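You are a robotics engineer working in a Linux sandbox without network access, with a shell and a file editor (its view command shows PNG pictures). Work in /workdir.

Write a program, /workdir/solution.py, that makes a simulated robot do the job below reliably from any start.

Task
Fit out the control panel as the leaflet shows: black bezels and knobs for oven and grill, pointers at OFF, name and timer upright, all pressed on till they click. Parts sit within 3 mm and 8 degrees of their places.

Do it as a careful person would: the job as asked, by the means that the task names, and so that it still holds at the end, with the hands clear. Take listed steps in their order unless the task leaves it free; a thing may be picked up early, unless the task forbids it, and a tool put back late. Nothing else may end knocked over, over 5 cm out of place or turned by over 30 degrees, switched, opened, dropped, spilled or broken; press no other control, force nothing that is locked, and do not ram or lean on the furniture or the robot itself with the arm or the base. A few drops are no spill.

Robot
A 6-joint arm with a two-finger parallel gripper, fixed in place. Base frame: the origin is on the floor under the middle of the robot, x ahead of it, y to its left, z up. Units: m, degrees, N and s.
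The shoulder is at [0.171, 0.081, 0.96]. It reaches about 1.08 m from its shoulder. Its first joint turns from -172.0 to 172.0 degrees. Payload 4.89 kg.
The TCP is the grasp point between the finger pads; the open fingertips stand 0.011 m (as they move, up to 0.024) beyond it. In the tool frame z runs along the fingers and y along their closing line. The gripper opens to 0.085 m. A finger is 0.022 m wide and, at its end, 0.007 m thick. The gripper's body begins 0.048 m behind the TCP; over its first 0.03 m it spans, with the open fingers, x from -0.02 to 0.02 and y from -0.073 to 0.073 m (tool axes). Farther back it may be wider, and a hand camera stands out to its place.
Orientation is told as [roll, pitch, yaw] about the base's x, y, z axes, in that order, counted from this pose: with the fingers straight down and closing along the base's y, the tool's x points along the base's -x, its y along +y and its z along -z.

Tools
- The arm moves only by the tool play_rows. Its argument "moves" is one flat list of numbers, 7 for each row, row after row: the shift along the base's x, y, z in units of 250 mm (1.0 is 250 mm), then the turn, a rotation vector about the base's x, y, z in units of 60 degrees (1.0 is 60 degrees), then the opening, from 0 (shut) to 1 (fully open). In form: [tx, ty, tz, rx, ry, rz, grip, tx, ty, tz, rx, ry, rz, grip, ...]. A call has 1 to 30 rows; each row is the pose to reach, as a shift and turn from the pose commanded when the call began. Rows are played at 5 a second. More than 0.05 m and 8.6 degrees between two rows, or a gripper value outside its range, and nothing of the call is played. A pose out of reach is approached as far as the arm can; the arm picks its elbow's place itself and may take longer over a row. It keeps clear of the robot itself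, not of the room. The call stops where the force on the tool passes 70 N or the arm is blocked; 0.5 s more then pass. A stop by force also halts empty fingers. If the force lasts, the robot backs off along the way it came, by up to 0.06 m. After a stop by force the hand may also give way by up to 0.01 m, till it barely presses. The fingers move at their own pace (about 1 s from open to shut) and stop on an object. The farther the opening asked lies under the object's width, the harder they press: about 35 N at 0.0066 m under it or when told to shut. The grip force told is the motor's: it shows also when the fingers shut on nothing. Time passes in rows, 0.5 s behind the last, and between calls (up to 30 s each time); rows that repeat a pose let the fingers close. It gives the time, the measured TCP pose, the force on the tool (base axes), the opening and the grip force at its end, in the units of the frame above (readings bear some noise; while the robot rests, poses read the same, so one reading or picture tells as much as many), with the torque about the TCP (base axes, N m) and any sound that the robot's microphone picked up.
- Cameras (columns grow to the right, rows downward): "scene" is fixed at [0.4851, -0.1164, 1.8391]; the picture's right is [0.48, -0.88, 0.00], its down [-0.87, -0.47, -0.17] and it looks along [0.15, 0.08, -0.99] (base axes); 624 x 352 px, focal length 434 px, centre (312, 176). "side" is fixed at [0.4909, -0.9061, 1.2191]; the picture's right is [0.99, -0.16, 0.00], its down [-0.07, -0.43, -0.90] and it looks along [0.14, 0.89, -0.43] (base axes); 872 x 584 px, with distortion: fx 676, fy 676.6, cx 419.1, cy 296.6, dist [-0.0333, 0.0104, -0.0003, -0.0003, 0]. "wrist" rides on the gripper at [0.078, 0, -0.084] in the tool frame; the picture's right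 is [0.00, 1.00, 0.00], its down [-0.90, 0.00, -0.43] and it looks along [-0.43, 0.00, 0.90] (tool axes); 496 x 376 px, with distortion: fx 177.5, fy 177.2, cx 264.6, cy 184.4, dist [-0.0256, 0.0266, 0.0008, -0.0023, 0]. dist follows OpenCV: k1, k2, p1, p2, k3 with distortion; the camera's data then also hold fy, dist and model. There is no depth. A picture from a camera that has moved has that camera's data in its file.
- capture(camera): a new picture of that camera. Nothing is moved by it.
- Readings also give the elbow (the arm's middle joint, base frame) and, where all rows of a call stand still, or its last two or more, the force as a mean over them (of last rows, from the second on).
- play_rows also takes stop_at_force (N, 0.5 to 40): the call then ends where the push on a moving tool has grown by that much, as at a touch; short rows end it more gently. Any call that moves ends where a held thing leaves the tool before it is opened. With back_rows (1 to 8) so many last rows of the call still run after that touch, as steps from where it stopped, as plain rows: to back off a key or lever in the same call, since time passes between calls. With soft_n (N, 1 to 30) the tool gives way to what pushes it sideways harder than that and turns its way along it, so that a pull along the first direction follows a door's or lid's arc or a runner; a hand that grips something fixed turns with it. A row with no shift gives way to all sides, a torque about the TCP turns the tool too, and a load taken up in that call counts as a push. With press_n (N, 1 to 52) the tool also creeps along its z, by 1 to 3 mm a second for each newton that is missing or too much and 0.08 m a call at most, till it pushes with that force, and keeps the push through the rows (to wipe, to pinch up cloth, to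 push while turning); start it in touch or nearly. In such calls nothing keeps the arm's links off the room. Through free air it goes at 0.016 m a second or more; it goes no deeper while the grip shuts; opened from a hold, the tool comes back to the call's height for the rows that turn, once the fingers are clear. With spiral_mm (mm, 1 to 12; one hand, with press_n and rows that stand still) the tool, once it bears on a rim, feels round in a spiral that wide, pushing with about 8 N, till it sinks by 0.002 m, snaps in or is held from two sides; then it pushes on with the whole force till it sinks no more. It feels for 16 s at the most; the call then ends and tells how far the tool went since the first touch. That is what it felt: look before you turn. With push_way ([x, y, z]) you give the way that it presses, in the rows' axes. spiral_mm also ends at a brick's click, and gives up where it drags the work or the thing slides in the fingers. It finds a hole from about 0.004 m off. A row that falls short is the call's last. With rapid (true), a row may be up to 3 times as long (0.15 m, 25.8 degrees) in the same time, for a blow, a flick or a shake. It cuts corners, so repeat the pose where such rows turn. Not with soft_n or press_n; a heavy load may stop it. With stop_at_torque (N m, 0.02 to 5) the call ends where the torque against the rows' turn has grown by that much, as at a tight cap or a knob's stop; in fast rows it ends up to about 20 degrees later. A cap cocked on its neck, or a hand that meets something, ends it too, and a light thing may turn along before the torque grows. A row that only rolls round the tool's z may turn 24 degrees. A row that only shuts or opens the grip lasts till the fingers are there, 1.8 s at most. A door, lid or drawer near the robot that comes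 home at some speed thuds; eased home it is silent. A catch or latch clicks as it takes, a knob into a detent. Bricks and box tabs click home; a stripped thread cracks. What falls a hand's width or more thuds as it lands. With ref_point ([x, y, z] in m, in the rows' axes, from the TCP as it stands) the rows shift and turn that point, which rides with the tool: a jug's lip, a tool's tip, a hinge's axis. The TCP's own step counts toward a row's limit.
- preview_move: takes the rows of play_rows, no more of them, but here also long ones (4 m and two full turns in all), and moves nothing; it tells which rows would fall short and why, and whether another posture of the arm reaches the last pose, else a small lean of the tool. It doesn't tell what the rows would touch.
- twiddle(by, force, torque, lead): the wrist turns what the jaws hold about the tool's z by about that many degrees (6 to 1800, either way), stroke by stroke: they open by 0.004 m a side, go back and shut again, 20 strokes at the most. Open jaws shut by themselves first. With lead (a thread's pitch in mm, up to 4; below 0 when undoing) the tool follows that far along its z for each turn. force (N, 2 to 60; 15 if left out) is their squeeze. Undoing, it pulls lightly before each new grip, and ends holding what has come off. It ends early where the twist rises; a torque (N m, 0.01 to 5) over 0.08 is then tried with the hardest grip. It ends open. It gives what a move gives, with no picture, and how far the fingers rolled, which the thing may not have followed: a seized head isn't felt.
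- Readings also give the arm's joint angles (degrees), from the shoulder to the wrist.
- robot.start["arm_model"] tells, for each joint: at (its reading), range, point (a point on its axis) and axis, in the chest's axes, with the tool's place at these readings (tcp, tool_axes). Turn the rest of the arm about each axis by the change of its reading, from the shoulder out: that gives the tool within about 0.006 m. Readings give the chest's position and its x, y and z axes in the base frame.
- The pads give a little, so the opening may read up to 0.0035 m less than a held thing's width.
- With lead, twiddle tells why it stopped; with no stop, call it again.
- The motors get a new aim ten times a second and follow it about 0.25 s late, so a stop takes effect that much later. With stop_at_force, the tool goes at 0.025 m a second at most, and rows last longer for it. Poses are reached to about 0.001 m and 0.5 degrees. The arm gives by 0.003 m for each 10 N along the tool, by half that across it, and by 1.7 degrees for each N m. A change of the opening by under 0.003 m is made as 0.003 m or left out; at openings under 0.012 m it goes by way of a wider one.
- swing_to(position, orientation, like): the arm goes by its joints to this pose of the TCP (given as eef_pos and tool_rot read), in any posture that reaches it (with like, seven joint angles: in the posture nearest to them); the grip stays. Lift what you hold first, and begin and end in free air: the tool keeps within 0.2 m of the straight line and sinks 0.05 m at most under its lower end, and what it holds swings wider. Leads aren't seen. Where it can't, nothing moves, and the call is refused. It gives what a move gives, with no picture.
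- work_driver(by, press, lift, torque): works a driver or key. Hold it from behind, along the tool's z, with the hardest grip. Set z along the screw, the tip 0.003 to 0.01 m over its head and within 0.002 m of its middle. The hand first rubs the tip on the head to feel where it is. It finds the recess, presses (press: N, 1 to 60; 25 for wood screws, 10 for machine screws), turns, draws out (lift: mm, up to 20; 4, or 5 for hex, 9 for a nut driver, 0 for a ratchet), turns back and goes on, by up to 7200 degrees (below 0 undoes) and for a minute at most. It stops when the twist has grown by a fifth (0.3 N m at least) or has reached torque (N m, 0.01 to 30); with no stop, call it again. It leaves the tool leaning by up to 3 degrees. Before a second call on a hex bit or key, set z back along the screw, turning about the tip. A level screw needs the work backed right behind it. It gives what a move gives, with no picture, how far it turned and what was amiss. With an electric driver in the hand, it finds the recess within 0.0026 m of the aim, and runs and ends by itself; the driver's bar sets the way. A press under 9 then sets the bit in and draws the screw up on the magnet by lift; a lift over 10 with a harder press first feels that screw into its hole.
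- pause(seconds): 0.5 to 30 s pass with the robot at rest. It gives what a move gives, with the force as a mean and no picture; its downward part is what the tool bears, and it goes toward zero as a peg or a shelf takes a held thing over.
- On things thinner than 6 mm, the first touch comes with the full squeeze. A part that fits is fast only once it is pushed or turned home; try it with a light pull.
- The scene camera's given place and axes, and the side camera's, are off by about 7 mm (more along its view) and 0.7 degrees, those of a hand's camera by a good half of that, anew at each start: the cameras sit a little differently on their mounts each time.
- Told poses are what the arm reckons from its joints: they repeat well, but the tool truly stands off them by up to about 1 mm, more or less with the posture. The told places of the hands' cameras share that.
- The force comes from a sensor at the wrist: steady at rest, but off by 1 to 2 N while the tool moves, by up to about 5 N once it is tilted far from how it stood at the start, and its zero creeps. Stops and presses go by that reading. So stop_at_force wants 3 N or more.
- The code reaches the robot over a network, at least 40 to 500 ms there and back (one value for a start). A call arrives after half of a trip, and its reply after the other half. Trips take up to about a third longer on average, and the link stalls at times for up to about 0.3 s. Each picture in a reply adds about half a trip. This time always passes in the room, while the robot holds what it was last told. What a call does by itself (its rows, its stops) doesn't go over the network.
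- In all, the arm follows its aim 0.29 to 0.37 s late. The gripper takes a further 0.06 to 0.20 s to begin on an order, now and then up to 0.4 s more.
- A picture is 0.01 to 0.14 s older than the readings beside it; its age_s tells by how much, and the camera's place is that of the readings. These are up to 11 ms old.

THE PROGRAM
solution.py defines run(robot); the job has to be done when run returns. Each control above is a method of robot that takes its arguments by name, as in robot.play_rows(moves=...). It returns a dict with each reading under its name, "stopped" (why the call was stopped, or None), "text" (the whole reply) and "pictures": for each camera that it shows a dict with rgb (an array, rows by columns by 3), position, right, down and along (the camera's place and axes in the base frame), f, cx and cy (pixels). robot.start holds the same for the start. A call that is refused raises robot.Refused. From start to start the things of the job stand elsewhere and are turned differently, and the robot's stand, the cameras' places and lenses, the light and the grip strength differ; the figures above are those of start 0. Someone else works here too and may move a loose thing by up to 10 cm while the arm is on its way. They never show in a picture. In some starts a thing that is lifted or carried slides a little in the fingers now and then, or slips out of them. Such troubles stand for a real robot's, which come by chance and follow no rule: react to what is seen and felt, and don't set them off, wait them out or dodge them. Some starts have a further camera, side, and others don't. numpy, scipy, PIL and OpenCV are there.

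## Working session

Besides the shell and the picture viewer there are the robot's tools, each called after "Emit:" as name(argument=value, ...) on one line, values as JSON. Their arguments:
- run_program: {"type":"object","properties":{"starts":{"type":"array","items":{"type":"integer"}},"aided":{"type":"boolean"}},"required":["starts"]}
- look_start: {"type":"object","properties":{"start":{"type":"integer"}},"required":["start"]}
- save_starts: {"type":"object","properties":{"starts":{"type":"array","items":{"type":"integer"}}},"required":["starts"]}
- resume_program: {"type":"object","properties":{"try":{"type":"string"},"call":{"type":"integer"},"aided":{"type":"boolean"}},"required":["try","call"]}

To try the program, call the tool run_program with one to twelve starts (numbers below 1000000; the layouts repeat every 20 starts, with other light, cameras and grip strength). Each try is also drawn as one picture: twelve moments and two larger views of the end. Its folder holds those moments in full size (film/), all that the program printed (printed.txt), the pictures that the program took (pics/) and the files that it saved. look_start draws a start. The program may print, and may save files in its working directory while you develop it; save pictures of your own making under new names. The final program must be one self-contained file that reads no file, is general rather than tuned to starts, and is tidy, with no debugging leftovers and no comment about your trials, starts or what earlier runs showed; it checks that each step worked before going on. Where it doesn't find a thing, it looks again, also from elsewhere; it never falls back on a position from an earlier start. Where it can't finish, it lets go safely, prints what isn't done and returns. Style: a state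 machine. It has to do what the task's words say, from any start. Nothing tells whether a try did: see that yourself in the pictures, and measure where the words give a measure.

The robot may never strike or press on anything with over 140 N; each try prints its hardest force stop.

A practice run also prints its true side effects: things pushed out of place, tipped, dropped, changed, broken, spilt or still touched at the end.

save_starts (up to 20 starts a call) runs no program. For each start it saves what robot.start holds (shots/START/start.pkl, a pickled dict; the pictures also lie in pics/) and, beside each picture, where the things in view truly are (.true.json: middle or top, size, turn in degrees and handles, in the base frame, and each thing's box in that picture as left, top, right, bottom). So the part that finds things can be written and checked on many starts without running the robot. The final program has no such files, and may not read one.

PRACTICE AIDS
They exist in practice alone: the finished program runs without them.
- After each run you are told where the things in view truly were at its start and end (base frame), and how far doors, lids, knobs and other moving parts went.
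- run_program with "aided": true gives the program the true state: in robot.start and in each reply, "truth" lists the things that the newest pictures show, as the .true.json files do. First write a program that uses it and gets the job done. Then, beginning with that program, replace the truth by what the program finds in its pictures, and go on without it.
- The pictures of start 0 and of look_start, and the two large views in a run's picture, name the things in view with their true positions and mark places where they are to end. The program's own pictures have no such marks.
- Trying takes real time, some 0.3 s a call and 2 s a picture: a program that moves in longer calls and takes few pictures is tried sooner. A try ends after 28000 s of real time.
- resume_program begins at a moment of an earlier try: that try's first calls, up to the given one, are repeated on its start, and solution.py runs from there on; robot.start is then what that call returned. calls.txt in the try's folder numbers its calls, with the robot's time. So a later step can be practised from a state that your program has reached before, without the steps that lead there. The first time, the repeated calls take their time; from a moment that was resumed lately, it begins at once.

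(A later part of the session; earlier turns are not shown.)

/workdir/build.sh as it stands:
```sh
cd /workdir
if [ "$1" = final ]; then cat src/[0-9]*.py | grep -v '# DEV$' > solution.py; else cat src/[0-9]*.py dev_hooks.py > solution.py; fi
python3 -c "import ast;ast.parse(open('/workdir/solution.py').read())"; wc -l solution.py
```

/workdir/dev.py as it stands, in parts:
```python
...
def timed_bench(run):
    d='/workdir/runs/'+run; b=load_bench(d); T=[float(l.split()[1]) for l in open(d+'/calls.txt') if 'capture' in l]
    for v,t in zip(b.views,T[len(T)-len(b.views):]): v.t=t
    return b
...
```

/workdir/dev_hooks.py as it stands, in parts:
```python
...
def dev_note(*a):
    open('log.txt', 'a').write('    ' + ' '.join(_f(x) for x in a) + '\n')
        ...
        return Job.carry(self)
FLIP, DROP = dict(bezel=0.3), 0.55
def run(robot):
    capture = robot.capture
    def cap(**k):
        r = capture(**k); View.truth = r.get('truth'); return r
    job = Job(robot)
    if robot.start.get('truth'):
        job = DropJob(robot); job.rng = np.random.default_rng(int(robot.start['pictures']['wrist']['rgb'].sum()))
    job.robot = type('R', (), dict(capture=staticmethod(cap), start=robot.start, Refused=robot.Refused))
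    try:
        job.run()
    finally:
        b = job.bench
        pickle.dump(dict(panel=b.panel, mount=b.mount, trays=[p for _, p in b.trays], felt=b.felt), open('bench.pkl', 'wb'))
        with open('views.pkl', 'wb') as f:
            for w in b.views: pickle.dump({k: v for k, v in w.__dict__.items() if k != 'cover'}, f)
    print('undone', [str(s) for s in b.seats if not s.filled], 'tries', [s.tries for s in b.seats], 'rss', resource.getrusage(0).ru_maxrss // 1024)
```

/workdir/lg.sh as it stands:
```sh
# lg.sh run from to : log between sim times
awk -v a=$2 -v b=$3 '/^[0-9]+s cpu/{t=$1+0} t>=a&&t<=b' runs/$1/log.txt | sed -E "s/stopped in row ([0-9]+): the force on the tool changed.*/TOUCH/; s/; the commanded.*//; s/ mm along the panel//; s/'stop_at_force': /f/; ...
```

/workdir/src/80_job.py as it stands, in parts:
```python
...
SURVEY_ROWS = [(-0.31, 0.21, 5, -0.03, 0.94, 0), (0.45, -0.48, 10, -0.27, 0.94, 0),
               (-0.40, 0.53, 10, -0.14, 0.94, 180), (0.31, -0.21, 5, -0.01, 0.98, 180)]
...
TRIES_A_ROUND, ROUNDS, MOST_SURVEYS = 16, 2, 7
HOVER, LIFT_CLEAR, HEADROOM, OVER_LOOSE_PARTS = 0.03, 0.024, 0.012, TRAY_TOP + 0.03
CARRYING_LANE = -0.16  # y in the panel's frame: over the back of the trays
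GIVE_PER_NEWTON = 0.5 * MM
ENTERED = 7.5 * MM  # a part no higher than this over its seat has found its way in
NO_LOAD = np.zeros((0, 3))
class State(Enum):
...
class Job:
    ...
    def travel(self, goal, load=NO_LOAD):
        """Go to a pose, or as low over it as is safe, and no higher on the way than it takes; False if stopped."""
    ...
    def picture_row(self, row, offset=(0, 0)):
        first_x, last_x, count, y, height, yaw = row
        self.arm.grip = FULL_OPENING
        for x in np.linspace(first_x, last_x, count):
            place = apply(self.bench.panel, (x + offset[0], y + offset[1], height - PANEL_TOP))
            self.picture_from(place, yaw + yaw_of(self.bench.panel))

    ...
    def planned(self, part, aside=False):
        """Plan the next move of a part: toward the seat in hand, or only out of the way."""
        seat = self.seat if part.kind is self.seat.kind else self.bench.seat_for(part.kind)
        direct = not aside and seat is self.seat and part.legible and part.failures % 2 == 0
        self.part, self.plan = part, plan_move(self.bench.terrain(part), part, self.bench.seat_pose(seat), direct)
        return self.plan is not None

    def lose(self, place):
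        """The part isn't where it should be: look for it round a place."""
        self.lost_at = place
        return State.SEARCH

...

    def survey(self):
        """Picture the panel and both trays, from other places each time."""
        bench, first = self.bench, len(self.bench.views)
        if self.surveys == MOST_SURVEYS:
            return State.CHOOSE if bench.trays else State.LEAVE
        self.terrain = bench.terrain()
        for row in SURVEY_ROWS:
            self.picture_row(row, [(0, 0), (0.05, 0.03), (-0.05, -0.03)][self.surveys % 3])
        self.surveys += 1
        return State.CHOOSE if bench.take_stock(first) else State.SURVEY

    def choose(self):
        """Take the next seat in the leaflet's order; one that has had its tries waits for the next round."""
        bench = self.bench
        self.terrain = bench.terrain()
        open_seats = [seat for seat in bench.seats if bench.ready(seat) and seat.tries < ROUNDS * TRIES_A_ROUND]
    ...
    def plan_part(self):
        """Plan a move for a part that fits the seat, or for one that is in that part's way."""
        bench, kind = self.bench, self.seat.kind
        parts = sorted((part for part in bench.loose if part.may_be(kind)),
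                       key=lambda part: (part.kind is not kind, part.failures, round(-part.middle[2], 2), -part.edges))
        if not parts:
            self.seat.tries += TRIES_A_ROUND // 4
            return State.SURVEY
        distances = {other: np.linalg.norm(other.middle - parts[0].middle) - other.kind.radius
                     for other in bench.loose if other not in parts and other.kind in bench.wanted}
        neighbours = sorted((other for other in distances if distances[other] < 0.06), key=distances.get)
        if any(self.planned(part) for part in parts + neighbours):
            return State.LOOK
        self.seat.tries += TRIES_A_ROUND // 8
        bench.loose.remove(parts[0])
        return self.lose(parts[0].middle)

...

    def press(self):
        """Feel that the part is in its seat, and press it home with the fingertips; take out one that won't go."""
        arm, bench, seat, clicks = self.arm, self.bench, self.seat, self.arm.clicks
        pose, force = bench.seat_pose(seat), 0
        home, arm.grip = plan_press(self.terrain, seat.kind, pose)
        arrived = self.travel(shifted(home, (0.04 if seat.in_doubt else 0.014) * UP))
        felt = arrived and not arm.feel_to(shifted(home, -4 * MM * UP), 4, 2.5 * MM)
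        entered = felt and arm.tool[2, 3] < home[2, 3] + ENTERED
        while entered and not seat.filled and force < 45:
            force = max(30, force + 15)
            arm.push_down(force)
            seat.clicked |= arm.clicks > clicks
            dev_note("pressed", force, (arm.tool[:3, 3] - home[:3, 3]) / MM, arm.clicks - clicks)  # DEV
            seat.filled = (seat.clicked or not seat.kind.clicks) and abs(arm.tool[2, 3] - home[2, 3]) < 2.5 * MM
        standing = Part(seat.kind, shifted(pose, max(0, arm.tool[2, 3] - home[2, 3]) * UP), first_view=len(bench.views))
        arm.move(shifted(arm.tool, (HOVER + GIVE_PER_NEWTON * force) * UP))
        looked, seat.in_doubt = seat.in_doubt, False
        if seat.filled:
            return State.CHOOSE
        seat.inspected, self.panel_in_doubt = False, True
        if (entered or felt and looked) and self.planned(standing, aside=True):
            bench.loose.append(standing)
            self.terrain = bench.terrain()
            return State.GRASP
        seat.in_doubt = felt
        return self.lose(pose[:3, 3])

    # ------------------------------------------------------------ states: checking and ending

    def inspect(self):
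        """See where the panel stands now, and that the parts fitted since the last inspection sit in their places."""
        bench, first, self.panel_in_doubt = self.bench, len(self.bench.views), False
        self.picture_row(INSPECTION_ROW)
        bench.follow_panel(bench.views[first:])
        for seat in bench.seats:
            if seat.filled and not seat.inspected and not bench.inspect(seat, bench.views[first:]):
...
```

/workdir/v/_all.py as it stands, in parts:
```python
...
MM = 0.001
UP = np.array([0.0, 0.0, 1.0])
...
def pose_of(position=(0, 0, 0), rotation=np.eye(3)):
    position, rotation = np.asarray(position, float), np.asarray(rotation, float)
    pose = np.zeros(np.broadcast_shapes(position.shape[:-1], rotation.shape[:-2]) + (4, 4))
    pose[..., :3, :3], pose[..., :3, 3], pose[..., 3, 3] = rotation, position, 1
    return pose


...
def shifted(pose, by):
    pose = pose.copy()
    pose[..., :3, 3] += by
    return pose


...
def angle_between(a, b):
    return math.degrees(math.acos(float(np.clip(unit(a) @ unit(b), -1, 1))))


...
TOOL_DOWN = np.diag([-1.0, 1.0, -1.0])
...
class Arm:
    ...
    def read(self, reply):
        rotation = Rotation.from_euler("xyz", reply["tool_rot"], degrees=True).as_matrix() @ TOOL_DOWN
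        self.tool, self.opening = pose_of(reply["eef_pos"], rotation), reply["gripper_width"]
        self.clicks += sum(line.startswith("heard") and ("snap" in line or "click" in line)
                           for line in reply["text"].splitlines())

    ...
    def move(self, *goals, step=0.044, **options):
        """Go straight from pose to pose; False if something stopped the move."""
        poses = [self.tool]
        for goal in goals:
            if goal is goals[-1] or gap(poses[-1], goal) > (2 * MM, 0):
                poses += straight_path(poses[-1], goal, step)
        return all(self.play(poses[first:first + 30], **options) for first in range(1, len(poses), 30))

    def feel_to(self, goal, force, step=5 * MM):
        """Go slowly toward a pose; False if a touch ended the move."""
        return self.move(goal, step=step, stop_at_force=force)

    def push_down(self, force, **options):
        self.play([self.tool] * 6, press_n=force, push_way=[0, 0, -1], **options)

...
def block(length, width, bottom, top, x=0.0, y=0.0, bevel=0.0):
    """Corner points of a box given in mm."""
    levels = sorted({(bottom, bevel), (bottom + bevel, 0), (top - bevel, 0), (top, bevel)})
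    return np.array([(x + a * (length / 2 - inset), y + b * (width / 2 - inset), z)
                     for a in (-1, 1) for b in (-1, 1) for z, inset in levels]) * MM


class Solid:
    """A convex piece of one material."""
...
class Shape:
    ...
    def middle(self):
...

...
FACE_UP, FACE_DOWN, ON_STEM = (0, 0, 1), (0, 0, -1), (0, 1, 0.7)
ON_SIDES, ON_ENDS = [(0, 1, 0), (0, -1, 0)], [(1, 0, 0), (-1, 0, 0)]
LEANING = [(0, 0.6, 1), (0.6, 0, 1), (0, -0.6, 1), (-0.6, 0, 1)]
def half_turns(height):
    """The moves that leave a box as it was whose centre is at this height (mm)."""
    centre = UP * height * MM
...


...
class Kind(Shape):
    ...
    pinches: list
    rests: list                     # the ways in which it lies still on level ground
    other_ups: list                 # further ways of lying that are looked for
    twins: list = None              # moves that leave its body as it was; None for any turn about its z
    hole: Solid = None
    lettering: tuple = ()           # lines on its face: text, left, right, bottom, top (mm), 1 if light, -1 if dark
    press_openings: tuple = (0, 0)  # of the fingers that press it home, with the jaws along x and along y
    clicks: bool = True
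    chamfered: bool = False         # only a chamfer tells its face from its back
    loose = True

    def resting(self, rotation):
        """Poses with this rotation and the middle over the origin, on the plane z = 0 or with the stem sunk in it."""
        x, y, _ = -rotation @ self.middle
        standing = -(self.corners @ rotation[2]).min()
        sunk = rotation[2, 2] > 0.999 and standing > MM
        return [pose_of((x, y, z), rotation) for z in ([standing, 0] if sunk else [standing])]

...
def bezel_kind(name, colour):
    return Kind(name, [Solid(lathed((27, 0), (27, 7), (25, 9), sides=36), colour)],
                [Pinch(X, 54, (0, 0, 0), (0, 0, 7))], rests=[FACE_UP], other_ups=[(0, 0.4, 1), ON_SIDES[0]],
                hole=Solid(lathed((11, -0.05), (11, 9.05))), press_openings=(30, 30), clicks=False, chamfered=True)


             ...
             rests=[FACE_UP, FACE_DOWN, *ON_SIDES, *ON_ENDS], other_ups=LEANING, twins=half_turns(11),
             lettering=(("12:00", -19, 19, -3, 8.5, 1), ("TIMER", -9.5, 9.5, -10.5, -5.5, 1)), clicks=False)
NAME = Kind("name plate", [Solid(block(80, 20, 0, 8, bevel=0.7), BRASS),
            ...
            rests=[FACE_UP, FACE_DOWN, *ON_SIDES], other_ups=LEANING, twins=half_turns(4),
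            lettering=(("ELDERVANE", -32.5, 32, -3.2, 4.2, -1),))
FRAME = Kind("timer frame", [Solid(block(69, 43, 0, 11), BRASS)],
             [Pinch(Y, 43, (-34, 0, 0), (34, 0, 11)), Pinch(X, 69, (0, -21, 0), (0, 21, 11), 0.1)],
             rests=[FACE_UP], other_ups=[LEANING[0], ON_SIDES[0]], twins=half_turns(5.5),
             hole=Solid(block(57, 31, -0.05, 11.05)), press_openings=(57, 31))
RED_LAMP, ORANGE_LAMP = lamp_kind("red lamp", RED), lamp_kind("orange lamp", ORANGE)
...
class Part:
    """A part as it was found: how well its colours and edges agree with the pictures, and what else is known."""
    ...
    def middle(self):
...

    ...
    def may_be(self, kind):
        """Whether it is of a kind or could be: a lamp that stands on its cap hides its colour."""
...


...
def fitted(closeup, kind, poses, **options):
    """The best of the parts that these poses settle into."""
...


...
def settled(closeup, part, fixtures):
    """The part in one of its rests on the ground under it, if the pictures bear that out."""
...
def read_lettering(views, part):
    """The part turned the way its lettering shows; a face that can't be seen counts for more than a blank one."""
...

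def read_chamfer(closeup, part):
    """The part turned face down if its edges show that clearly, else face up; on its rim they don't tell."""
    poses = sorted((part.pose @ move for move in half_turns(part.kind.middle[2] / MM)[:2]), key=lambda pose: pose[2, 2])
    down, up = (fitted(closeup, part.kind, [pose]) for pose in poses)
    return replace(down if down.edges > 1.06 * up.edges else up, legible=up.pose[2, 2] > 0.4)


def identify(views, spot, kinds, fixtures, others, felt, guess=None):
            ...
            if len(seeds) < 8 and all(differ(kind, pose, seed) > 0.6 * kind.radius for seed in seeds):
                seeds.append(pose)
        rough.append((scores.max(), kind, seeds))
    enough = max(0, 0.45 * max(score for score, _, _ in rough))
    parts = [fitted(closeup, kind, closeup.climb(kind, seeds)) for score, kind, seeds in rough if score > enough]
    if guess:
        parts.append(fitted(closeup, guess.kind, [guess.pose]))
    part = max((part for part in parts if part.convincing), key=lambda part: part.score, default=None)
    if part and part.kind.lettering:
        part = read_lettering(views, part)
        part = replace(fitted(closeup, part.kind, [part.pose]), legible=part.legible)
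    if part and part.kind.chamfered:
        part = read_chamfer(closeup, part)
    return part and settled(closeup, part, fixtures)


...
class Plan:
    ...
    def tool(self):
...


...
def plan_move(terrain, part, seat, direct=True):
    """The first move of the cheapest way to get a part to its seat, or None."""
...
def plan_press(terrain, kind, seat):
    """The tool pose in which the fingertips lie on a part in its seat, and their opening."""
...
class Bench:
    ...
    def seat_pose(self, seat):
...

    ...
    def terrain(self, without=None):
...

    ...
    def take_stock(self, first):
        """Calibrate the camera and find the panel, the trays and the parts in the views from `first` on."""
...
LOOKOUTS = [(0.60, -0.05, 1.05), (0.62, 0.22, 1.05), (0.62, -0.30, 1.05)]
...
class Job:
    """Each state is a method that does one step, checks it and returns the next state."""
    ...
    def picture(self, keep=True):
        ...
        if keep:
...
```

View /workdir/v/a.png

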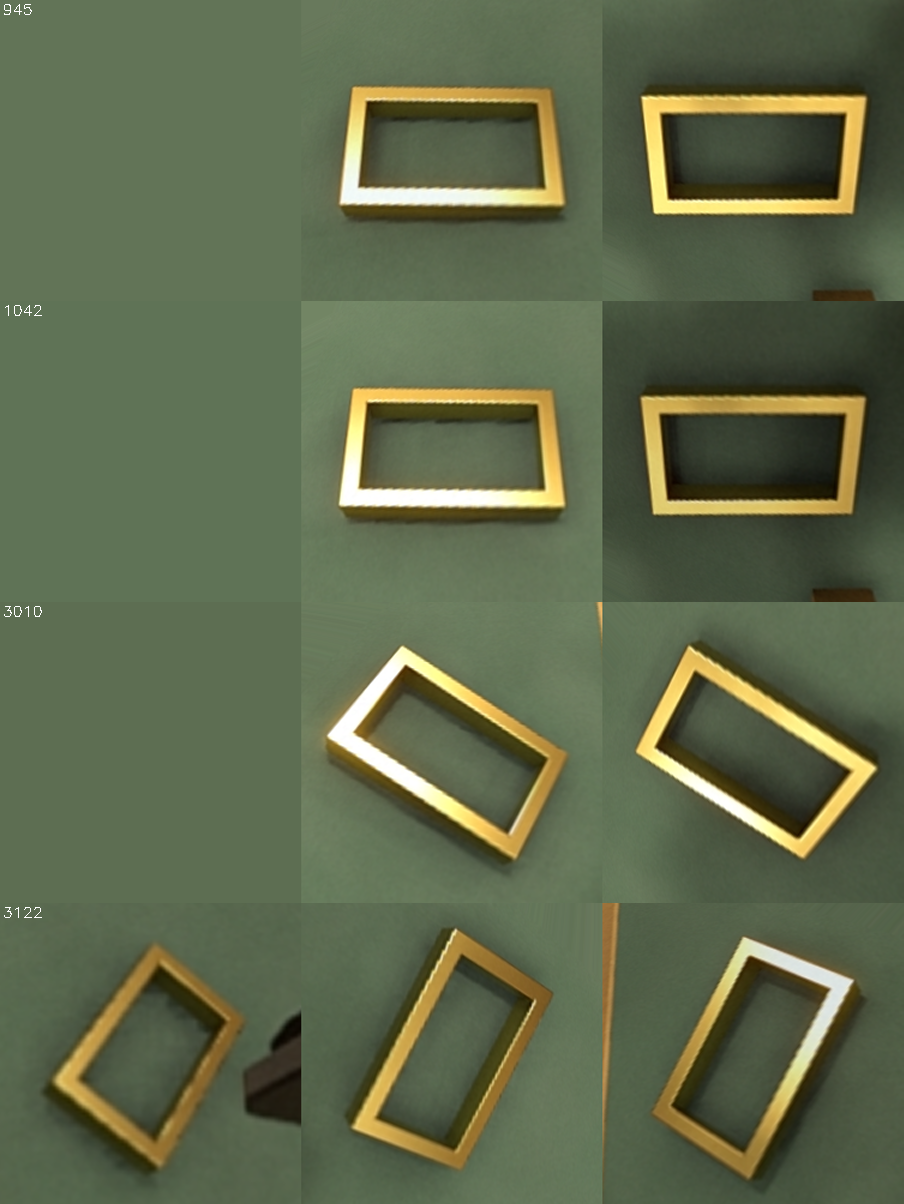

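```bash
cd /workdir; grep -h "pressed 45" runs/01[0-5]_start*/log.txt | awk '{print $NF}' | sort | uniq -c; for r in runs/01[0-5]_start*; do awk -v r=$r '/^[0-9]+s cpu/{s=$0} /pressed 45/{print r, s, $0}' $r/log.txt; done | grep -v start86 | cut -c1-170
echo; for k in button timer\ at red orange name bezel frame knob; do echo "$k: $(for r in runs/01[1245]_start*; do awk -v k="$k" '/^[0-9]+s cpu/{p=($3=="PRESS" && index($0,k))} p&&/stop_at_force/{gsub(/[()]/,""); for(i=1;i<=NF;i++) if($i=="err") print $(i+3)}' $r/log.txt; done | sort -g | awk '{a[NR]=$1} END{print NR, a[1],a[2],a[int(NR/2)],a[NR-1],a[NR]}')"; done
```

```text
     20 0
runs/013_start73 942s cpu387 PRESS black bezel at 190 mm along the panel     pressed 45 (0.24 -1.1 -0.44) 0
runs/014_start99 560s cpu208 PRESS name plate at -120 mm along the panel     pressed 45 (-0.02 0.05 6.9) 0

button: 24 3.3 3.3 4.8 5.9 5.9
timer at: 24 2.8 3.0 3.6 4.8 5.0
red: 24 3.8 3.8 4.4 5.7 5.7
orange: 24 3.9 3.9 4.4 5.5 5.7
name: 25 4.3 4.4 4.9 6.3 11.1
bezel: 169 -0.04 3.0 3.7 4.9 5.1
frame: 41 3.5 3.6 4.4 6.3 6.3
knob: 165 4.6 4.6 5.2 6.5 6.6
```

```bash
cd /workdir; cp -r src src_v6; python3 - <<'E'
def sub(f,a,b):
    f='src/'+f+'.py'
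    s=open(f).read(); assert s.count(a)==1,(f,a,s.count(a)); open(f,'w').write(s.replace(a,b))
sub('42_parts','''    chamfered: bool = False         # only a chamfer tells its face from its back
''','''    face_cue: str = "shape"         # what tells its face from its back: "shape", "lettering", "chamfer" or "click"
''')
sub('42_parts','press_openings=(30, 30), clicks=False, chamfered=True)','press_openings=(30, 30), clicks=False,\n                face_cue="chamfer")')
sub('42_parts','''("TIMER", -9.5, 9.5, -10.5, -5.5, 1)), clicks=False)''','''("TIMER", -9.5, 9.5, -10.5, -5.5, 1)), clicks=False,
             face_cue="lettering")''')
sub('42_parts','''-3.2, 4.2, -1),))''','''-3.2, 4.2, -1),), face_cue="lettering")''')
sub('42_parts','''             rests=[FACE_UP], other_ups=[LEANING[0], ON_SIDES[0]], twins=half_turns(5.5),
             hole=Solid(block(57, 31, -0.05, 11.05)), press_openings=(57, 31))''','''             rests=[FACE_UP, FACE_DOWN, *ON_SIDES], other_ups=LEANING[:1], twins=half_turns(5.5),
             hole=Solid(block(57, 31, -0.05, 11.05)), press_openings=(57, 31), face_cue="click")''')
sub('42_parts','''    def resting(self, rotation):''','''    def both_ways(self, pose):
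        """A pose and the one with face and back exchanged, the one that faces upward last."""
        return sorted((pose @ move for move in half_turns(self.middle[2] / MM)[:2]), key=lambda way: way[2, 2])

    def resting(self, rotation):''')
sub('55_search','''def read_chamfer(closeup, part):
    """The part turned face down if its edges show that clearly, else face up; on its rim they don't tell."""
    poses = sorted((part.pose @ move for move in half_turns(part.kind.middle[2] / MM)[:2]), key=lambda pose: pose[2, 2])
    down, up = (fitted(closeup, part.kind, [pose]) for pose in poses)
    return replace(down if down.edges > 1.06 * up.edges else up, legible=up.pose[2, 2] > 0.4)
''','''def right_way_round(views, closeup, part, guess):
    """The part with its face where its lettering or chamfer shows it; with neither, where it is thought to be."""
    kind = part.kind
    if kind.face_cue == "lettering":
        part = read_lettering(views, part)
        return replace(fitted(closeup, kind, [part.pose]), legible=part.legible)
    if kind.face_cue == "chamfer":
        down, up = (fitted(closeup, kind, [pose]) for pose in kind.both_ways(part.pose))
        return replace(down if down.edges > 1.06 * up.edges else up, legible=up.pose[2, 2] > 0.4)
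    if kind.face_cue == "click":
        facing = guess.pose[:3, 2] if guess and guess.kind is kind else UP
        return replace(part, pose=max(kind.both_ways(part.pose), key=lambda pose: pose[:3, 2] @ facing))
    return part
''')
sub('55_search','''    if part and part.kind.lettering:
        part = read_lettering(views, part)
        part = replace(fitted(closeup, part.kind, [part.pose]), legible=part.legible)
    if part and part.kind.chamfered:
        part = read_chamfer(closeup, part)
    return part and settled(closeup, part, fixtures)
''','''    return part and settled(closeup, right_way_round(views, closeup, part, guess), fixtures)
''')
s=open('src/80_job.py').read()
a=s.index("    def press(self):"); b=s.index("    # ------------------------------------------------------------ states: checking")
s=s[:a]+'''    def press(self):
        """Feel that the part is in its seat, and press it home with the fingertips; take out one that won't go."""
        arm, bench, seat, clicks = self.arm, self.bench, self.seat, self.arm.clicks
        kind, pose = seat.kind, bench.seat_pose(seat)
        home, arm.grip = plan_press(self.terrain, kind, pose)
        arrived = self.travel(shifted(home, (0.04 if seat.in_doubt else 0.014) * UP))
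        if arrived:
            arm.feel_to(shifted(home, -6 * MM * UP), 4, 2.5 * MM)
        rise = arm.tool[2, 3] - home[2, 3]
        felt, entered = arrived and rise > -3.5 * MM, arrived and -3.5 * MM < rise < ENTERED
        for force in PRESS_FORCES:
            if entered and not seat.filled:
                arm.push_down(force)
                seat.clicked |= arm.clicks > clicks
                rise = arm.tool[2, 3] - home[2, 3]
                dev_note("pressed", force, (arm.tool[:3, 3] - home[:3, 3]) / MM, arm.clicks - clicks)  # DEV
                seat.filled = (seat.clicked or not kind.clicks) and rise < 2.5 * MM
        arm.move(shifted(arm.tool, (HOVER + 0.015) * UP))
        looked, seat.in_doubt = seat.in_doubt, False
        if seat.filled:
            return State.CHOOSE
        seat.inspected, self.panel_in_doubt = False, True
        upside_down = kind.face_cue == "click" and rise < 2.5 * MM
        standing = Part(kind, shifted(kind.both_ways(pose)[0] if upside_down else pose, max(0, rise) * UP),
                        first_view=len(bench.views))
        if (entered or felt and looked) and self.planned(standing, aside=True):
            bench.loose.append(standing)
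            self.terrain = bench.terrain()
            return State.GRASP
        seat.in_doubt = felt
        return self.lose(pose[:3, 3])

'''+s[b:]
open('src/80_job.py','w').write(s)
sub('80_job','''GIVE_PER_NEWTON = 0.5 * MM
''','''PRESS_FORCES = (30, 35)
''')
sub('80_job','''            self.seat.tries += TRIES_A_ROUND // 4
            return State.SURVEY
''','''            self.seat.tries += TRIES_A_ROUND // 4
            self.seat.in_doubt = True
            return State.SURVEY
''')
E
grep -n "GIVE_PER" src/*; sed -n '/def choose/,/def search/p' src/80_job.py
```

```text
    def choose(self):
        """Take the next seat in the leaflet's order; one that has had its tries waits for the next round."""
        bench = self.bench
        self.terrain = bench.terrain()
        open_seats = [seat for seat in bench.seats if bench.ready(seat) and seat.tries < ROUNDS * TRIES_A_ROUND]
        self.seat = min(open_seats, key=lambda seat: seat.tries // TRIES_A_ROUND, default=None)
        step = self.seat.step if self.seat else math.inf
        if self.panel_in_doubt or any(seat.filled and not seat.inspected and seat.step < step for seat in bench.seats):
            return State.INSPECT
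        if self.seat is None:
            return State.LEAVE
        self.seat.tries += 1
        if self.seat.in_doubt and bench.nothing_astray(self.seat):
            self.terrain = bench.terrain()
            return State.PRESS
        self.seat.in_doubt = False
        return State.PLAN_PART

    def plan_part(self):
        """Plan a move for a part that fits the seat, or for one that is in that part's way."""
        bench, kind = self.bench, self.seat.kind
        parts = sorted((part for part in bench.loose if part.may_be(kind)),
                       key=lambda part: (part.kind is not kind, part.failures, round(-part.middle[2], 2), -part.edges))
        if not parts:
            self.seat.tries += TRIES_A_ROUND // 4
            self.seat.in_doubt = True
            return State.SURVEY
        distances = {other: np.linalg.norm(other.middle - parts[0].middle) - other.kind.radius
                     for other in bench.loose if other not in parts and other.kind in bench.wanted}
        neighbours = sorted((other for other in distances if distances[other] < 0.06), key=distances.get)
        if any(self.planned(part) for part in parts + neighbours):
            return State.LOOK
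        self.seat.tries += TRIES_A_ROUND // 8
        bench.loose.remove(parts[0])
        return self.lose(parts[0].middle)

    def search(self):
```

```bash
cd /workdir; python3 - <<'E'
def sub(f,a,b):
    f='src/'+f+'.py'
    s=open(f).read(); assert s.count(a)==1,(f,a,s.count(a)); open(f,'w').write(s.replace(a,b))
sub('80_job','''            self.seat.in_doubt = True
            return State.SURVEY
''','''            return State.SURVEY
''')
sub('80_job','''seat.filled = (seat.clicked or not kind.clicks) and rise < 2.5 * MM''','''seat.filled = rise < 2.5 * MM and (seat.clicked or not kind.clicks and rise > -2.5 * MM)''')
s=open('src/80_job.py').read()
a=s.index("    def survey(self):"); b=s.index("    def choose(self):")
s=s[:a]+'''    def survey(self):
        """Picture the panel and both trays, from other places each time.  What shows nowhere may be in its seat."""
        bench, first = self.bench, len(self.bench.views)
        if self.surveys < MOST_SURVEYS:
            self.terrain = bench.terrain()
            for row in SURVEY_ROWS:
                self.picture_row(row, [(0, 0), (0.05, 0.03), (-0.05, -0.03)][self.surveys % 3])
            self.surveys += 1
            if not bench.take_stock(first):
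                return State.SURVEY
        if self.seat:
            self.seat.in_doubt = not any(part.may_be(self.seat.kind) for part in bench.loose)
        return State.CHOOSE if bench.trays else State.LEAVE

'''+s[b:]
open('src/80_job.py','w').write(s)
E
export OMP_NUM_THREADS=1 OPENBLAS_NUM_THREADS=1; cat t32.py; cat > t40.py <<'E'
from dev import *
for run in sys.argv[1:]:
    b=timed_bench(run); b.views=[]
    for s in b.seats[:12]: s.filled=True
    seat=b.seats[12]; sp=b.seat_pose(seat); q=Part(FRAME,FRAME.both_ways(sp)[0]); direct=False; out=[]
    for i in range(5):
        t=time.process_time(); p=plan_move(b.terrain(),q,sp,direct); direct=True
        if not p: out.append('NONE'); break
        g=p.goal.pose@p.grasp
        out.append(f"p{FRAME.pinches.index(p.pinch) if p.pinch in FRAME.pinches else 'R'} c{p.cost:.1f} lean{angle_between(p.tool[:3,2],-UP):.0f}>{angle_between(g[:3,2],-UP):.0f} tilt{angle_between(p.goal.pose[:3,2],UP):.0f} {time.process_time()-t:.0f}s")
        if p.goal.seated: break
        q=Part(FRAME,p.goal.pose)
    print(run,out,flush=True)
E
python3 t40.py 015_start86 015_start88 015_start96 014_start95 015_start81
```

```text
from dev import *
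# from arbitrary attitudes in the open: follow the plans to the seat
def bench_of(d):
    o=pickle.load(open(d+'/bench.pkl','rb')); b=Bench(); b.panel=o['panel']; b.trays=list(zip((LEFT_TRAY,RIGHT_TRAY),o['trays'])); return b
def settle(k,pose):
    # tip over by steepest descent of the centre's height
    c=np.array({'button':(0,0,4.4),'red lamp':(0,0,3.4),'brass knob':(0,0,10.7),'name plate':(0,0,3.7)}.get(k.name,k.middle/MM))*MM
    C=k.corners-c; d=pose[2,:3].copy(); h=lambda d:-(d@C.T).min(-1); rng=np.random.default_rng(0)
    for s in np.r_[[0.06]*60,0.06*0.9**np.arange(40)]:
        T=unit(d+s*unit(rng.normal(size=(200,3)))); b=h(T).argmin()
        if h(T[b])<h(d): d=T[b]
    w=pose[:3,:3]@d; R=(turn(np.cross(w,UP),angle_between(w,UP)) if angle_between(w,UP)>0.01 else np.eye(3))@pose[:3,:3]
    m=apply(pose,k.middle); return R,m
b=bench_of('runs/'+sys.argv[1]); rng=np.random.default_rng(int(sys.argv[2])); k=BYNAME[sys.argv[3]]
for s in b.seats: s.filled=s.step<b.seat_for(k).step if s.kind is not k else False
t=b.terrain(); seat=b.seat_pose(b.seat_for(k))
for i in range(int(sys.argv[4])):
    tr=b.trays[rng.integers(2)][1]; m=apply(tr,(rng.uniform(-0.15,0.1),rng.uniform(-0.05,-0.02),0))
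    pose=shifted(k.resting(Rotation.random(random_state=rng).as_matrix())[0],m); out=''
    for step in range(6):
        R,m=settle(k,pose); pose=shifted(k.resting(R)[0],(m[0],m[1],ground_under(b.fixtures,np.array([m[0],m[1],0.752]))))
        t0=time.time(); q=Part(k,pose); pl=plan_move(t,q,seat)
        out+=f' | up{pose[2,:3].round(1)}'
        if pl is None: out+=' NONE'; break
        g=pl.goal.pose@pl.grasp
        out+=f" p{k.pinches.index(pl.pinch) if pl.pinch in k.pinches else 'R'} c{pl.cost:.1f} l{angle_between(pl.tool[:3,2],-UP):.0f}>{angle_between(g[:3,2],-UP):.0f} t{angle_between(pl.goal.pose[:3,2],UP):.0f} {time.time()-t0:.0f}s"
        if pl.goal.seated: out+=' OK'; break
        pose=pl.goal.pose
    print(out,flush=True)
015_start86 ['p1 c6.5 lean45>45 tilt90 6s', 'p1 c2.7 lean45>45 tilt0 1s']
015_start88 ['p1 c6.5 lean45>45 tilt90 5s', 'p1 c2.8 lean45>45 tilt0 0s']
015_start96 ['p1 c6.5 lean45>45 tilt90 5s', 'p1 c2.7 lean45>45 tilt0 1s']
014_start95 ['p1 c6.5 lean45>45 tilt90 6s', 'p1 c2.7 lean45>45 tilt0 1s']
015_start81 ['p1 c6.5 lean45>45 tilt90 7s', 'p1 c2.8 lean45>45 tilt0 1s']
```

```bash
cd /workdir; python3 - <<'E'
s=open('dev_hooks.py').read()
s=s.replace("FLIP, DROP = dict(bezel=0.3), 0.55\n",'''class ResumeJob(Job):
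    flipped = False
    def find_panel(self):
        for s in self.bench.seats[:TEST['filled']]: s.filled = s.inspected = s.clicked = True
        del self.bench.seats[TEST['until']:]
        self.arm.move(shifted(self.arm.tool, 0.1 * UP))
        views = []
        for lookout in LOOKOUTS:
            self.arm.move(pose_of(lookout, TOOL_DOWN)); views.append(self.picture(keep=False))
        self.bench.panel = find_panel(views)
        return State.SURVEY
    def look(self):
        if self.part.kind is FRAME and TEST.get('flip') and not self.flipped:
            self.flipped = True; self.part.pose = FRAME.both_ways(self.part.pose)[0]; dev_note('TEST flip')
        return Job.look(self)
FLIP, DROP, TEST = dict(bezel=0.3), 0.55, dict(filled=12, until=13, flip=True)
''')
s=s.replace("    if robot.start.get('truth'):\n","    if robot.start['time_s'] > 5:\n        job = ResumeJob(robot)\n    elif robot.start.get('truth'):\n")
open('dev_hooks.py','w').write(s)
E
bash build.sh; grep -n "LOOK timer frame" runs/015_start88/log.txt; T=$(grep "LOOK timer frame" runs/015_start88/log.txt | head -1 | cut -ds -f1); awk -v t=$T '$2>t-6 && $2<t+4' runs/015_start88/calls.txt | cut -c1-100;  awk '$2>190 && $2<196' runs/015_start96/calls.txt | cut -c1-100
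```

```text
2064 solution.py
457:739s cpu213 LOOK timer frame at 105 mm along the panel rss388
328 733.1 s play_rows
329 735.7 s play_rows
330 737.8 s play_rows
331 739.0 s play_rows
99 191.9 s play_rows
100 193.0 s play_rows
101 195.1 s play_rows
102 195.4 s capture
```

Emit:
resume_program(try="015_start88", call=331)

```text
start 88: the program ran to its end; ended at 971 s after 119 calls; force stops 0; side effects: none; picture: runs/016_start88/film.png
truly, at the start (base frame, m): blue control panel middle [0.979, -0.014, 0.77], turned -90.0 degrees; brass bezel middle [0.722, 0.384, 0.756], turned 159.0 degrees; brass bezel middle [0.746, 0.289, 0.756], turned -90.0 degrees; brass bezel middle [0.746, 0.121, 0.756], turned -90.0 degrees; brass bezel middle [0.746, 0.037, 0.756], turned -90.0 degrees; brass bezel middle [0.846, 0.402, 0.756], turned -138.0 degrees; black bezel middle [0.701, 0.207, 0.754], turned 76.0 degrees; black bezel middle [0.824, 0.289, 0.756], turned -90.0 degrees; timer module middle [0.849, -0.252, 0.763], turned 137.0 degrees; brass pointer knob middle [0.752, -0.06, 0.766], turned -171.0 degrees; brass pointer knob middle [0.743, -0.233, 0.766], turned 138.0 degrees; brass pointer knob middle [0.743, -0.33, 0.766], turned -32.0 degrees; brass pointer knob middle [0.831, -0.082, 0.766], turned -102.0 degrees; brass pointer knob middle [0.827, -0.155, 0.766], turned -162.0 degrees; black pointer knob middle [0.75, -0.163, 0.766], turned -57.0 degrees; black pointer knob middle [0.727, -0.437, 0.766], turned 50.0 degrees
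truly, at the end (base frame, m): blue control panel middle [0.979, -0.014, 0.77], turned -90.0 degrees; brass bezel middle [0.957, 0.177, 0.782], turned 164.0 degrees; brass bezel middle [0.956, -0.033, 0.782], turned -116.0 degrees; brass bezel middle [0.957, 0.106, 0.782], turned -129.0 degrees; brass bezel middle [0.956, 0.037, 0.782], turned -133.0 degrees; brass bezel middle [0.957, 0.247, 0.782], turned -126.0 degrees; black bezel middle [0.955, -0.203, 0.782], turned -77.0 degrees; black bezel middle [0.955, -0.273, 0.782], turned -127.0 degrees; timer module middle [1.003, -0.118, 0.777], turned -90.0 degrees; brass pointer knob middle [0.752, -0.06, 0.766], turned -171.0 degrees; brass pointer knob middle [0.743, -0.233, 0.766], turned 138.0 degrees; brass pointer knob middle [0.743, -0.33, 0.766], turned -32.0 degrees; brass pointer knob middle [0.831, -0.083, 0.766], turned -102.0 degrees; brass pointer knob middle [0.827, -0.155, 0.766], turned -162.0 degrees; black pointer knob middle [0.75, -0.163, 0.766], turned -57.0 degrees; black pointer knob middle [0.727, -0.437, 0.766], turned 50.0 degrees
751s cpu1 SURVEY 
963s cpu53 LEAVE 
undone [] tries [0, 0, 0, 0, 0, 0, 0, 0, 0, 0, 0, 0, 2] rss 328
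```

```bash
cd /workdir; bash lg.sh 016_start88 0 3200 | grep -v "^    call [0-9]*  err.*w [0-9.]* $" | cut -c1-200
```

```text
0s cpu1 FIND_PANEL 
751s cpu1 SURVEY 
823s cpu35 CHOOSE 
    found timer frame (821.1 -318.3 757.5) 0.00 0.68 0.69 True True
823s cpu35 PLAN_PART timer frame at 105
823s cpu36 LOOK timer frame at 105 rss275
    TEST flip
    still timer frame 0.83 0.72 1.1
    part timer frame (820.6 -318.5 757.5) tilt 180.0 yaw -2.0 0.72 0.73 True True d001_look_timer_frame.png
864s cpu43 GRASP timer frame at 105 pinch1 cost6.4 lean45>45 open81 REST
    call 9 {f7} err (-0.03 0.23 -0.04) 0.13 F (3.1 -0.70 -1.3) w 81.6 
882s cpu43 LIFT timer frame at 105
    call 5 {f12} err (-0.30 -0.10 -0.10) 0.10 F (2.5 -0.20 -1.7) w 68.8 
884s cpu43 CARRY timer frame at 105
890s cpu43 SET_DOWN timer frame at 105
    call 15 {f4} err (0.16 0.31 23.0) 0.31 F (2.6 -1.6 0.10) w 68.8 TOUCH
895s cpu43 CHOOSE timer frame at 105
895s cpu43 PLAN_PART timer frame at 105
895s cpu44 LOOK timer frame at 105 rss328
    still timer frame 0.00 0.12 1.6
    part timer frame (805.5 -132.8 771.7) tilt 50.2 yaw -160.8 0.83 0.55 False True d002_look_timer_frame.png
903s cpu49 GRASP timer frame at 105 pinch1 cost1.7 lean28>22 open81 rise0.0
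    call 8 {f7} err (-0.18 0.16 0.12) 0.23 F (1.8 -0.60 -0.50) w 81.6 
920s cpu50 LIFT timer frame at 105
    call 5 {f12} err (-0.20 0.20 -0.50) 0.00 F (1.6 -0.50 -1.5) w 68.8 
921s cpu50 CARRY timer frame at 105
926s cpu50 INSERT timer frame at 105
    call 9 {f5} err (0.17 -0.07 11.1) 0.23 F (0.60 -1.5 0.90) w 68.8 TOUCH
    call 6 {'press_n': 10, 'spiral_mm': 4} err (1.9 -0.50 -8.6) 0.71 F (0.50 -1.7 1.3) w 68.8 stopped in row 6: it sank and bears again, or is held from two sides
    inserted (2.1 -0.57 2.5)
935s cpu50 PRESS timer frame at 105
    call 9 {f4} err (0.11 -0.24 8.4) 0.10 F (0.70 -1.4 1.0) w 56.9 TOUCH
    call 6 {'press_n': 30} err (0.20 0.00 -1.6) 0.22 F (-6.0 0.50 30.5) w 56.4  heard: snap
    pressed 30 (0.31 -0.24 0.84) 1
    call 2  err (-0.40 0.30 -20.5) 0.32 F (0.20 -0.80 -0.30) w 57.1 stopped in row 2: the held thing left the tool
942s cpu50 CHOOSE timer frame at 105
942s cpu50 INSPECT  rss328
    panel 33 0.28 0.02
    inspected timer frame at 105 0.28 0.62 0.40 0.13
963s cpu53 CHOOSE 
963s cpu53 LEAVE 
```

```bash
cd /workdir; python3 - <<'E'
s=open('dev_hooks.py').read()
s=s.replace("        del self.bench.seats[TEST['until']:]\n","        for s in self.bench.seats[TEST['until']:]: s.tries = 99\n")
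open('dev_hooks.py','w').write(s)
E
bash build.sh
```

```text
2064 solution.py
```

Emit:
resume_program(try="015_start88", call=331)

```text
start 88: the program ran to its end; ended at 1075 s after 167 calls; force stops 0; side effects: none; picture: runs/017_start88/film.png
truly, at the start (base frame, m): blue control panel middle [0.979, -0.014, 0.77], turned -90.0 degrees; brass bezel middle [0.722, 0.384, 0.756], turned 159.0 degrees; brass bezel middle [0.746, 0.289, 0.756], turned -90.0 degrees; brass bezel middle [0.746, 0.121, 0.756], turned -90.0 degrees; brass bezel middle [0.746, 0.037, 0.756], turned -90.0 degrees; brass bezel middle [0.846, 0.402, 0.756], turned -138.0 degrees; black bezel middle [0.701, 0.207, 0.754], turned 76.0 degrees; black bezel middle [0.824, 0.289, 0.756], turned -90.0 degrees; timer module middle [0.849, -0.252, 0.763], turned 137.0 degrees; brass pointer knob middle [0.752, -0.06, 0.766], turned -171.0 degrees; brass pointer knob middle [0.743, -0.233, 0.766], turned 138.0 degrees; brass pointer knob middle [0.743, -0.33, 0.766], turned -32.0 degrees; brass pointer knob middle [0.831, -0.082, 0.766], turned -102.0 degrees; brass pointer knob middle [0.827, -0.155, 0.766], turned -162.0 degrees; black pointer knob middle [0.75, -0.163, 0.766], turned -57.0 degrees; black pointer knob middle [0.727, -0.437, 0.766], turned 50.0 degrees
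truly, at the end (base frame, m): blue control panel middle [0.979, -0.014, 0.77], turned -90.0 degrees; brass bezel middle [0.957, 0.177, 0.782], turned 164.0 degrees; brass bezel middle [0.956, -0.033, 0.782], turned -116.0 degrees; brass bezel middle [0.957, 0.106, 0.782], turned -129.0 degrees; brass bezel middle [0.956, 0.037, 0.782], turned -133.0 degrees; brass bezel middle [0.957, 0.247, 0.782], turned -126.0 degrees; black bezel middle [0.955, -0.203, 0.782], turned -77.0 degrees; black bezel middle [0.955, -0.273, 0.782], turned -127.0 degrees; timer module middle [1.003, -0.118, 0.777], turned -90.0 degrees; brass pointer knob middle [0.752, -0.06, 0.766], turned -171.0 degrees; brass pointer knob middle [0.743, -0.233, 0.766], turned 138.0 degrees; brass pointer knob middle [0.743, -0.33, 0.766], turned -32.0 degrees; brass pointer knob middle [0.831, -0.082, 0.766], turned -102.0 degrees; brass pointer knob middle [0.827, -0.155, 0.766], turned -162.0 degrees; black pointer knob middle [0.75, -0.163, 0.766], turned -57.0 degrees; black pointer knob middle [0.727, -0.437, 0.766], turned 50.0 degrees
751s cpu1 SURVEY 
1068s cpu86 LEAVE 
undone ['black knob at 260 mm along the panel', 'black knob at 190 mm along the panel', 'brass knob at 20 mm along the panel', 'brass knob at -50 mm along the panel', 'brass knob at -120 mm along the panel', 'brass knob at -190 mm along the panel', 'brass knob at -260 mm along the panel'] tries [0, 0, 0, 0, 0, 0, 0, 0, 0, 0, 0, 0, 3, 99, 99, 99, 99, 99, 99, 99] rss 333
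```

```bash
cd /workdir; bash lg.sh 017_start88 0 3200 | grep -v "^    call [0-9]*  err.*w [0-9.]* $" | cut -c1-200
```

```text
0s cpu1 FIND_PANEL 
751s cpu1 SURVEY 
822s cpu46 CHOOSE 
    found brass knob (830.4 -82.7 766.0) 0.00 0.80 0.51 True True
    found timer frame (820.9 -318.3 757.5) 0.00 0.66 0.69 True True
    found brass knob (742.3 -330.8 766.1) 0.00 0.82 0.54 True True
    found brass knob (751.3 -59.8 766.0) 0.00 0.77 0.50 True True
    found black knob (726.3 -437.6 766.1) 0.00 0.79 0.53 True True
    found brass knob (743.0 -233.2 766.1) 0.00 0.81 0.52 True True
    found black knob (749.2 -163.2 766.0) 0.00 0.81 0.59 True True
    found brass knob (827.4 -155.3 766.0) 0.00 0.73 0.53 True True
822s cpu46 PLAN_PART timer frame at 105
822s cpu47 LOOK timer frame at 105 rss285
    TEST flip
    still timer frame 0.81 0.73 1.6
    part timer frame (820.6 -318.6 757.5) tilt 180.0 yaw -2.1 0.67 0.72 True True d001_look_timer_frame.png
862s cpu60 GRASP timer frame at 105 pinch1 cost6.5 lean45>45 open81 REST
    call 9 {f7} err (0.80 -0.38 -0.14) 0.41 F (2.9 -0.80 -1.3) w 81.6 
887s cpu60 LIFT timer frame at 105
    call 5 {f12} err (-0.20 -0.10 -0.60) 0.00 F (2.6 -0.70 -2.2) w 68.8 
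889s cpu61 CARRY timer frame at 105
895s cpu61 SET_DOWN timer frame at 105
    call 15 {f4} err (0.16 -0.35 3.2) 0.13 F (2.3 -1.9 0.20) w 68.8 TOUCH
901s cpu61 CHOOSE timer frame at 105
901s cpu61 PLAN_PART timer frame at 105
901s cpu61 LOOK timer frame at 105 rss333
    still timer frame 0.59 0.68 1.4
    part timer frame (777.5 287.5 773.5) tilt 90.0 yaw 29.9 0.60 0.67 True True d002_look_timer_frame.png
909s cpu66 GRASP timer frame at 105 pinch1 cost2.7 lean45>45 open81 rise0.0
    call 8 {f7} err (0.33 -0.07 0.10) 0.29 F (0.40 -1.0 0.00) w 81.6 
921s cpu66 LIFT timer frame at 105
    call 5 {f12} err (-0.30 0.30 -0.30) 0.00 F (0.40 -0.50 -1.1) w 68.8 
922s cpu67 CARRY timer frame at 105
    edge 34.0 (36 36 36 36 36) 36
928s cpu67 INSERT timer frame at 105
    call 9 {f5} err (0.22 0.26 9.5) 0.12 F (0.90 -3.1 -0.20) w 68.8 TOUCH
    call 6 {'press_n': 10, 'spiral_mm': 4} err (2.3 -0.30 -8.7) 0.18 F (-0.70 -3.2 1.3) w 68.8 stopped in row 6: it sank and bears again, or is held from two sides
    inserted (2.5 -0.04 0.77)
940s cpu67 PRESS timer frame at 105
    call 9 {f4} err (0.42 -0.08 7.0) 0.20 F (0.90 -1.3 0.80) w 56.9 TOUCH
    call 6 {'press_n': 30} err (0.20 -0.40 -0.70) 0.32 F (-3.8 0.40 31.2) w 58.8 
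    pressed 30 (0.62 -0.48 0.34) 0
    call 6 {'press_n': 35} err (-0.30 0.40 0.70) 0.10 F (-4.6 -0.60 35.9) w 55.9 
    pressed 35 (0.32 -0.08 1.0) 0
    call 2  err (-0.20 0.50 -23.8) 0.54 F (0.30 -1.1 0.20) w 57.1 stopped in row 2: the held thing left the tool
950s cpu72 GRASP timer frame at 105 pinch1 cost6.4 lean45>45 open81 REST
    call 8 {f7} err (-0.16 -0.03 0.41) 0.25 F (0.90 -3.3 0.40) w 81.1 
963s cpu72 LIFT timer frame at 105
    call 5 {f12} err (0.10 0.00 -0.50) 0.00 F (0.60 -3.1 -0.60) w 68.8 
964s cpu73 CARRY timer frame at 105
970s cpu73 SET_DOWN timer frame at 105
    call 15 {f4} err (-0.15 -0.23 4.1) 0.37 F (2.9 -0.60 -0.60) w 68.8 TOUCH
976s cpu73 CHOOSE timer frame at 105
976s cpu73 INSPECT timer frame at 105 rss333
    panel 28 0.28 0.05
998s cpu77 CHOOSE timer frame at 105
998s cpu77 PLAN_PART timer frame at 105
998s cpu77 LOOK timer frame at 105 rss333
    still timer frame 0.76 0.68 2.1
    part timer frame (777.3 287.3 773.5) tilt 90.0 yaw -0.30 0.80 0.65 True True d003_look_timer_frame.png
1011s cpu82 GRASP timer frame at 105 pinch1 cost2.8 lean45>45 open81 rise0.0
    call 8 {f7} err (0.80 -0.35 0.70) 0.10 F (0.10 -2.1 0.40) w 81.1 
1022s cpu82 LIFT timer frame at 105
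    call 5 {f12} err (-0.20 -0.20 -0.30) 0.10 F (0.10 -1.8 -1.0) w 68.8 
1024s cpu83 CARRY timer frame at 105
    edge 41.8 (44 44 44 44 44) 44
1031s cpu83 INSERT timer frame at 105
    call 9 {f5} err (-0.48 0.06 11.2) 0.55 F (0.30 -3.2 1.0) w 68.8 TOUCH
    call 6 {'press_n': 10, 'spiral_mm': 4} err (1.6 -0.70 -8.8) 0.34 F (1.1 -3.5 1.9) w 68.8 stopped in row 6: it sank and bears again, or is held from two sides
    inserted (1.1 -0.64 2.4)
1040s cpu83 PRESS timer frame at 105
    call 9 {f4} err (0.42 0.32 8.4) 0.10 F (0.80 -1.0 1.0) w 56.9 TOUCH
    call 6 {'press_n': 30} err (1.4 0.00 -5.3) 0.34 F (-1.6 0.50 26.7) w 68.4  heard: snap
    pressed 30 (1.8 0.32 -2.9) 1
    call 2  err (-1.7 -0.20 -16.0) 0.41 F (0.50 -0.80 0.00) w 55.6 stopped in row 2: the held thing left the tool
1049s cpu83 CHOOSE timer frame at 105
1049s cpu83 INSPECT  rss333
    panel 33 0.47 0.02
    inspected timer frame at 105 0.27 0.63 0.37 0.31
1068s cpu86 CHOOSE 
1068s cpu86 LEAVE 
```

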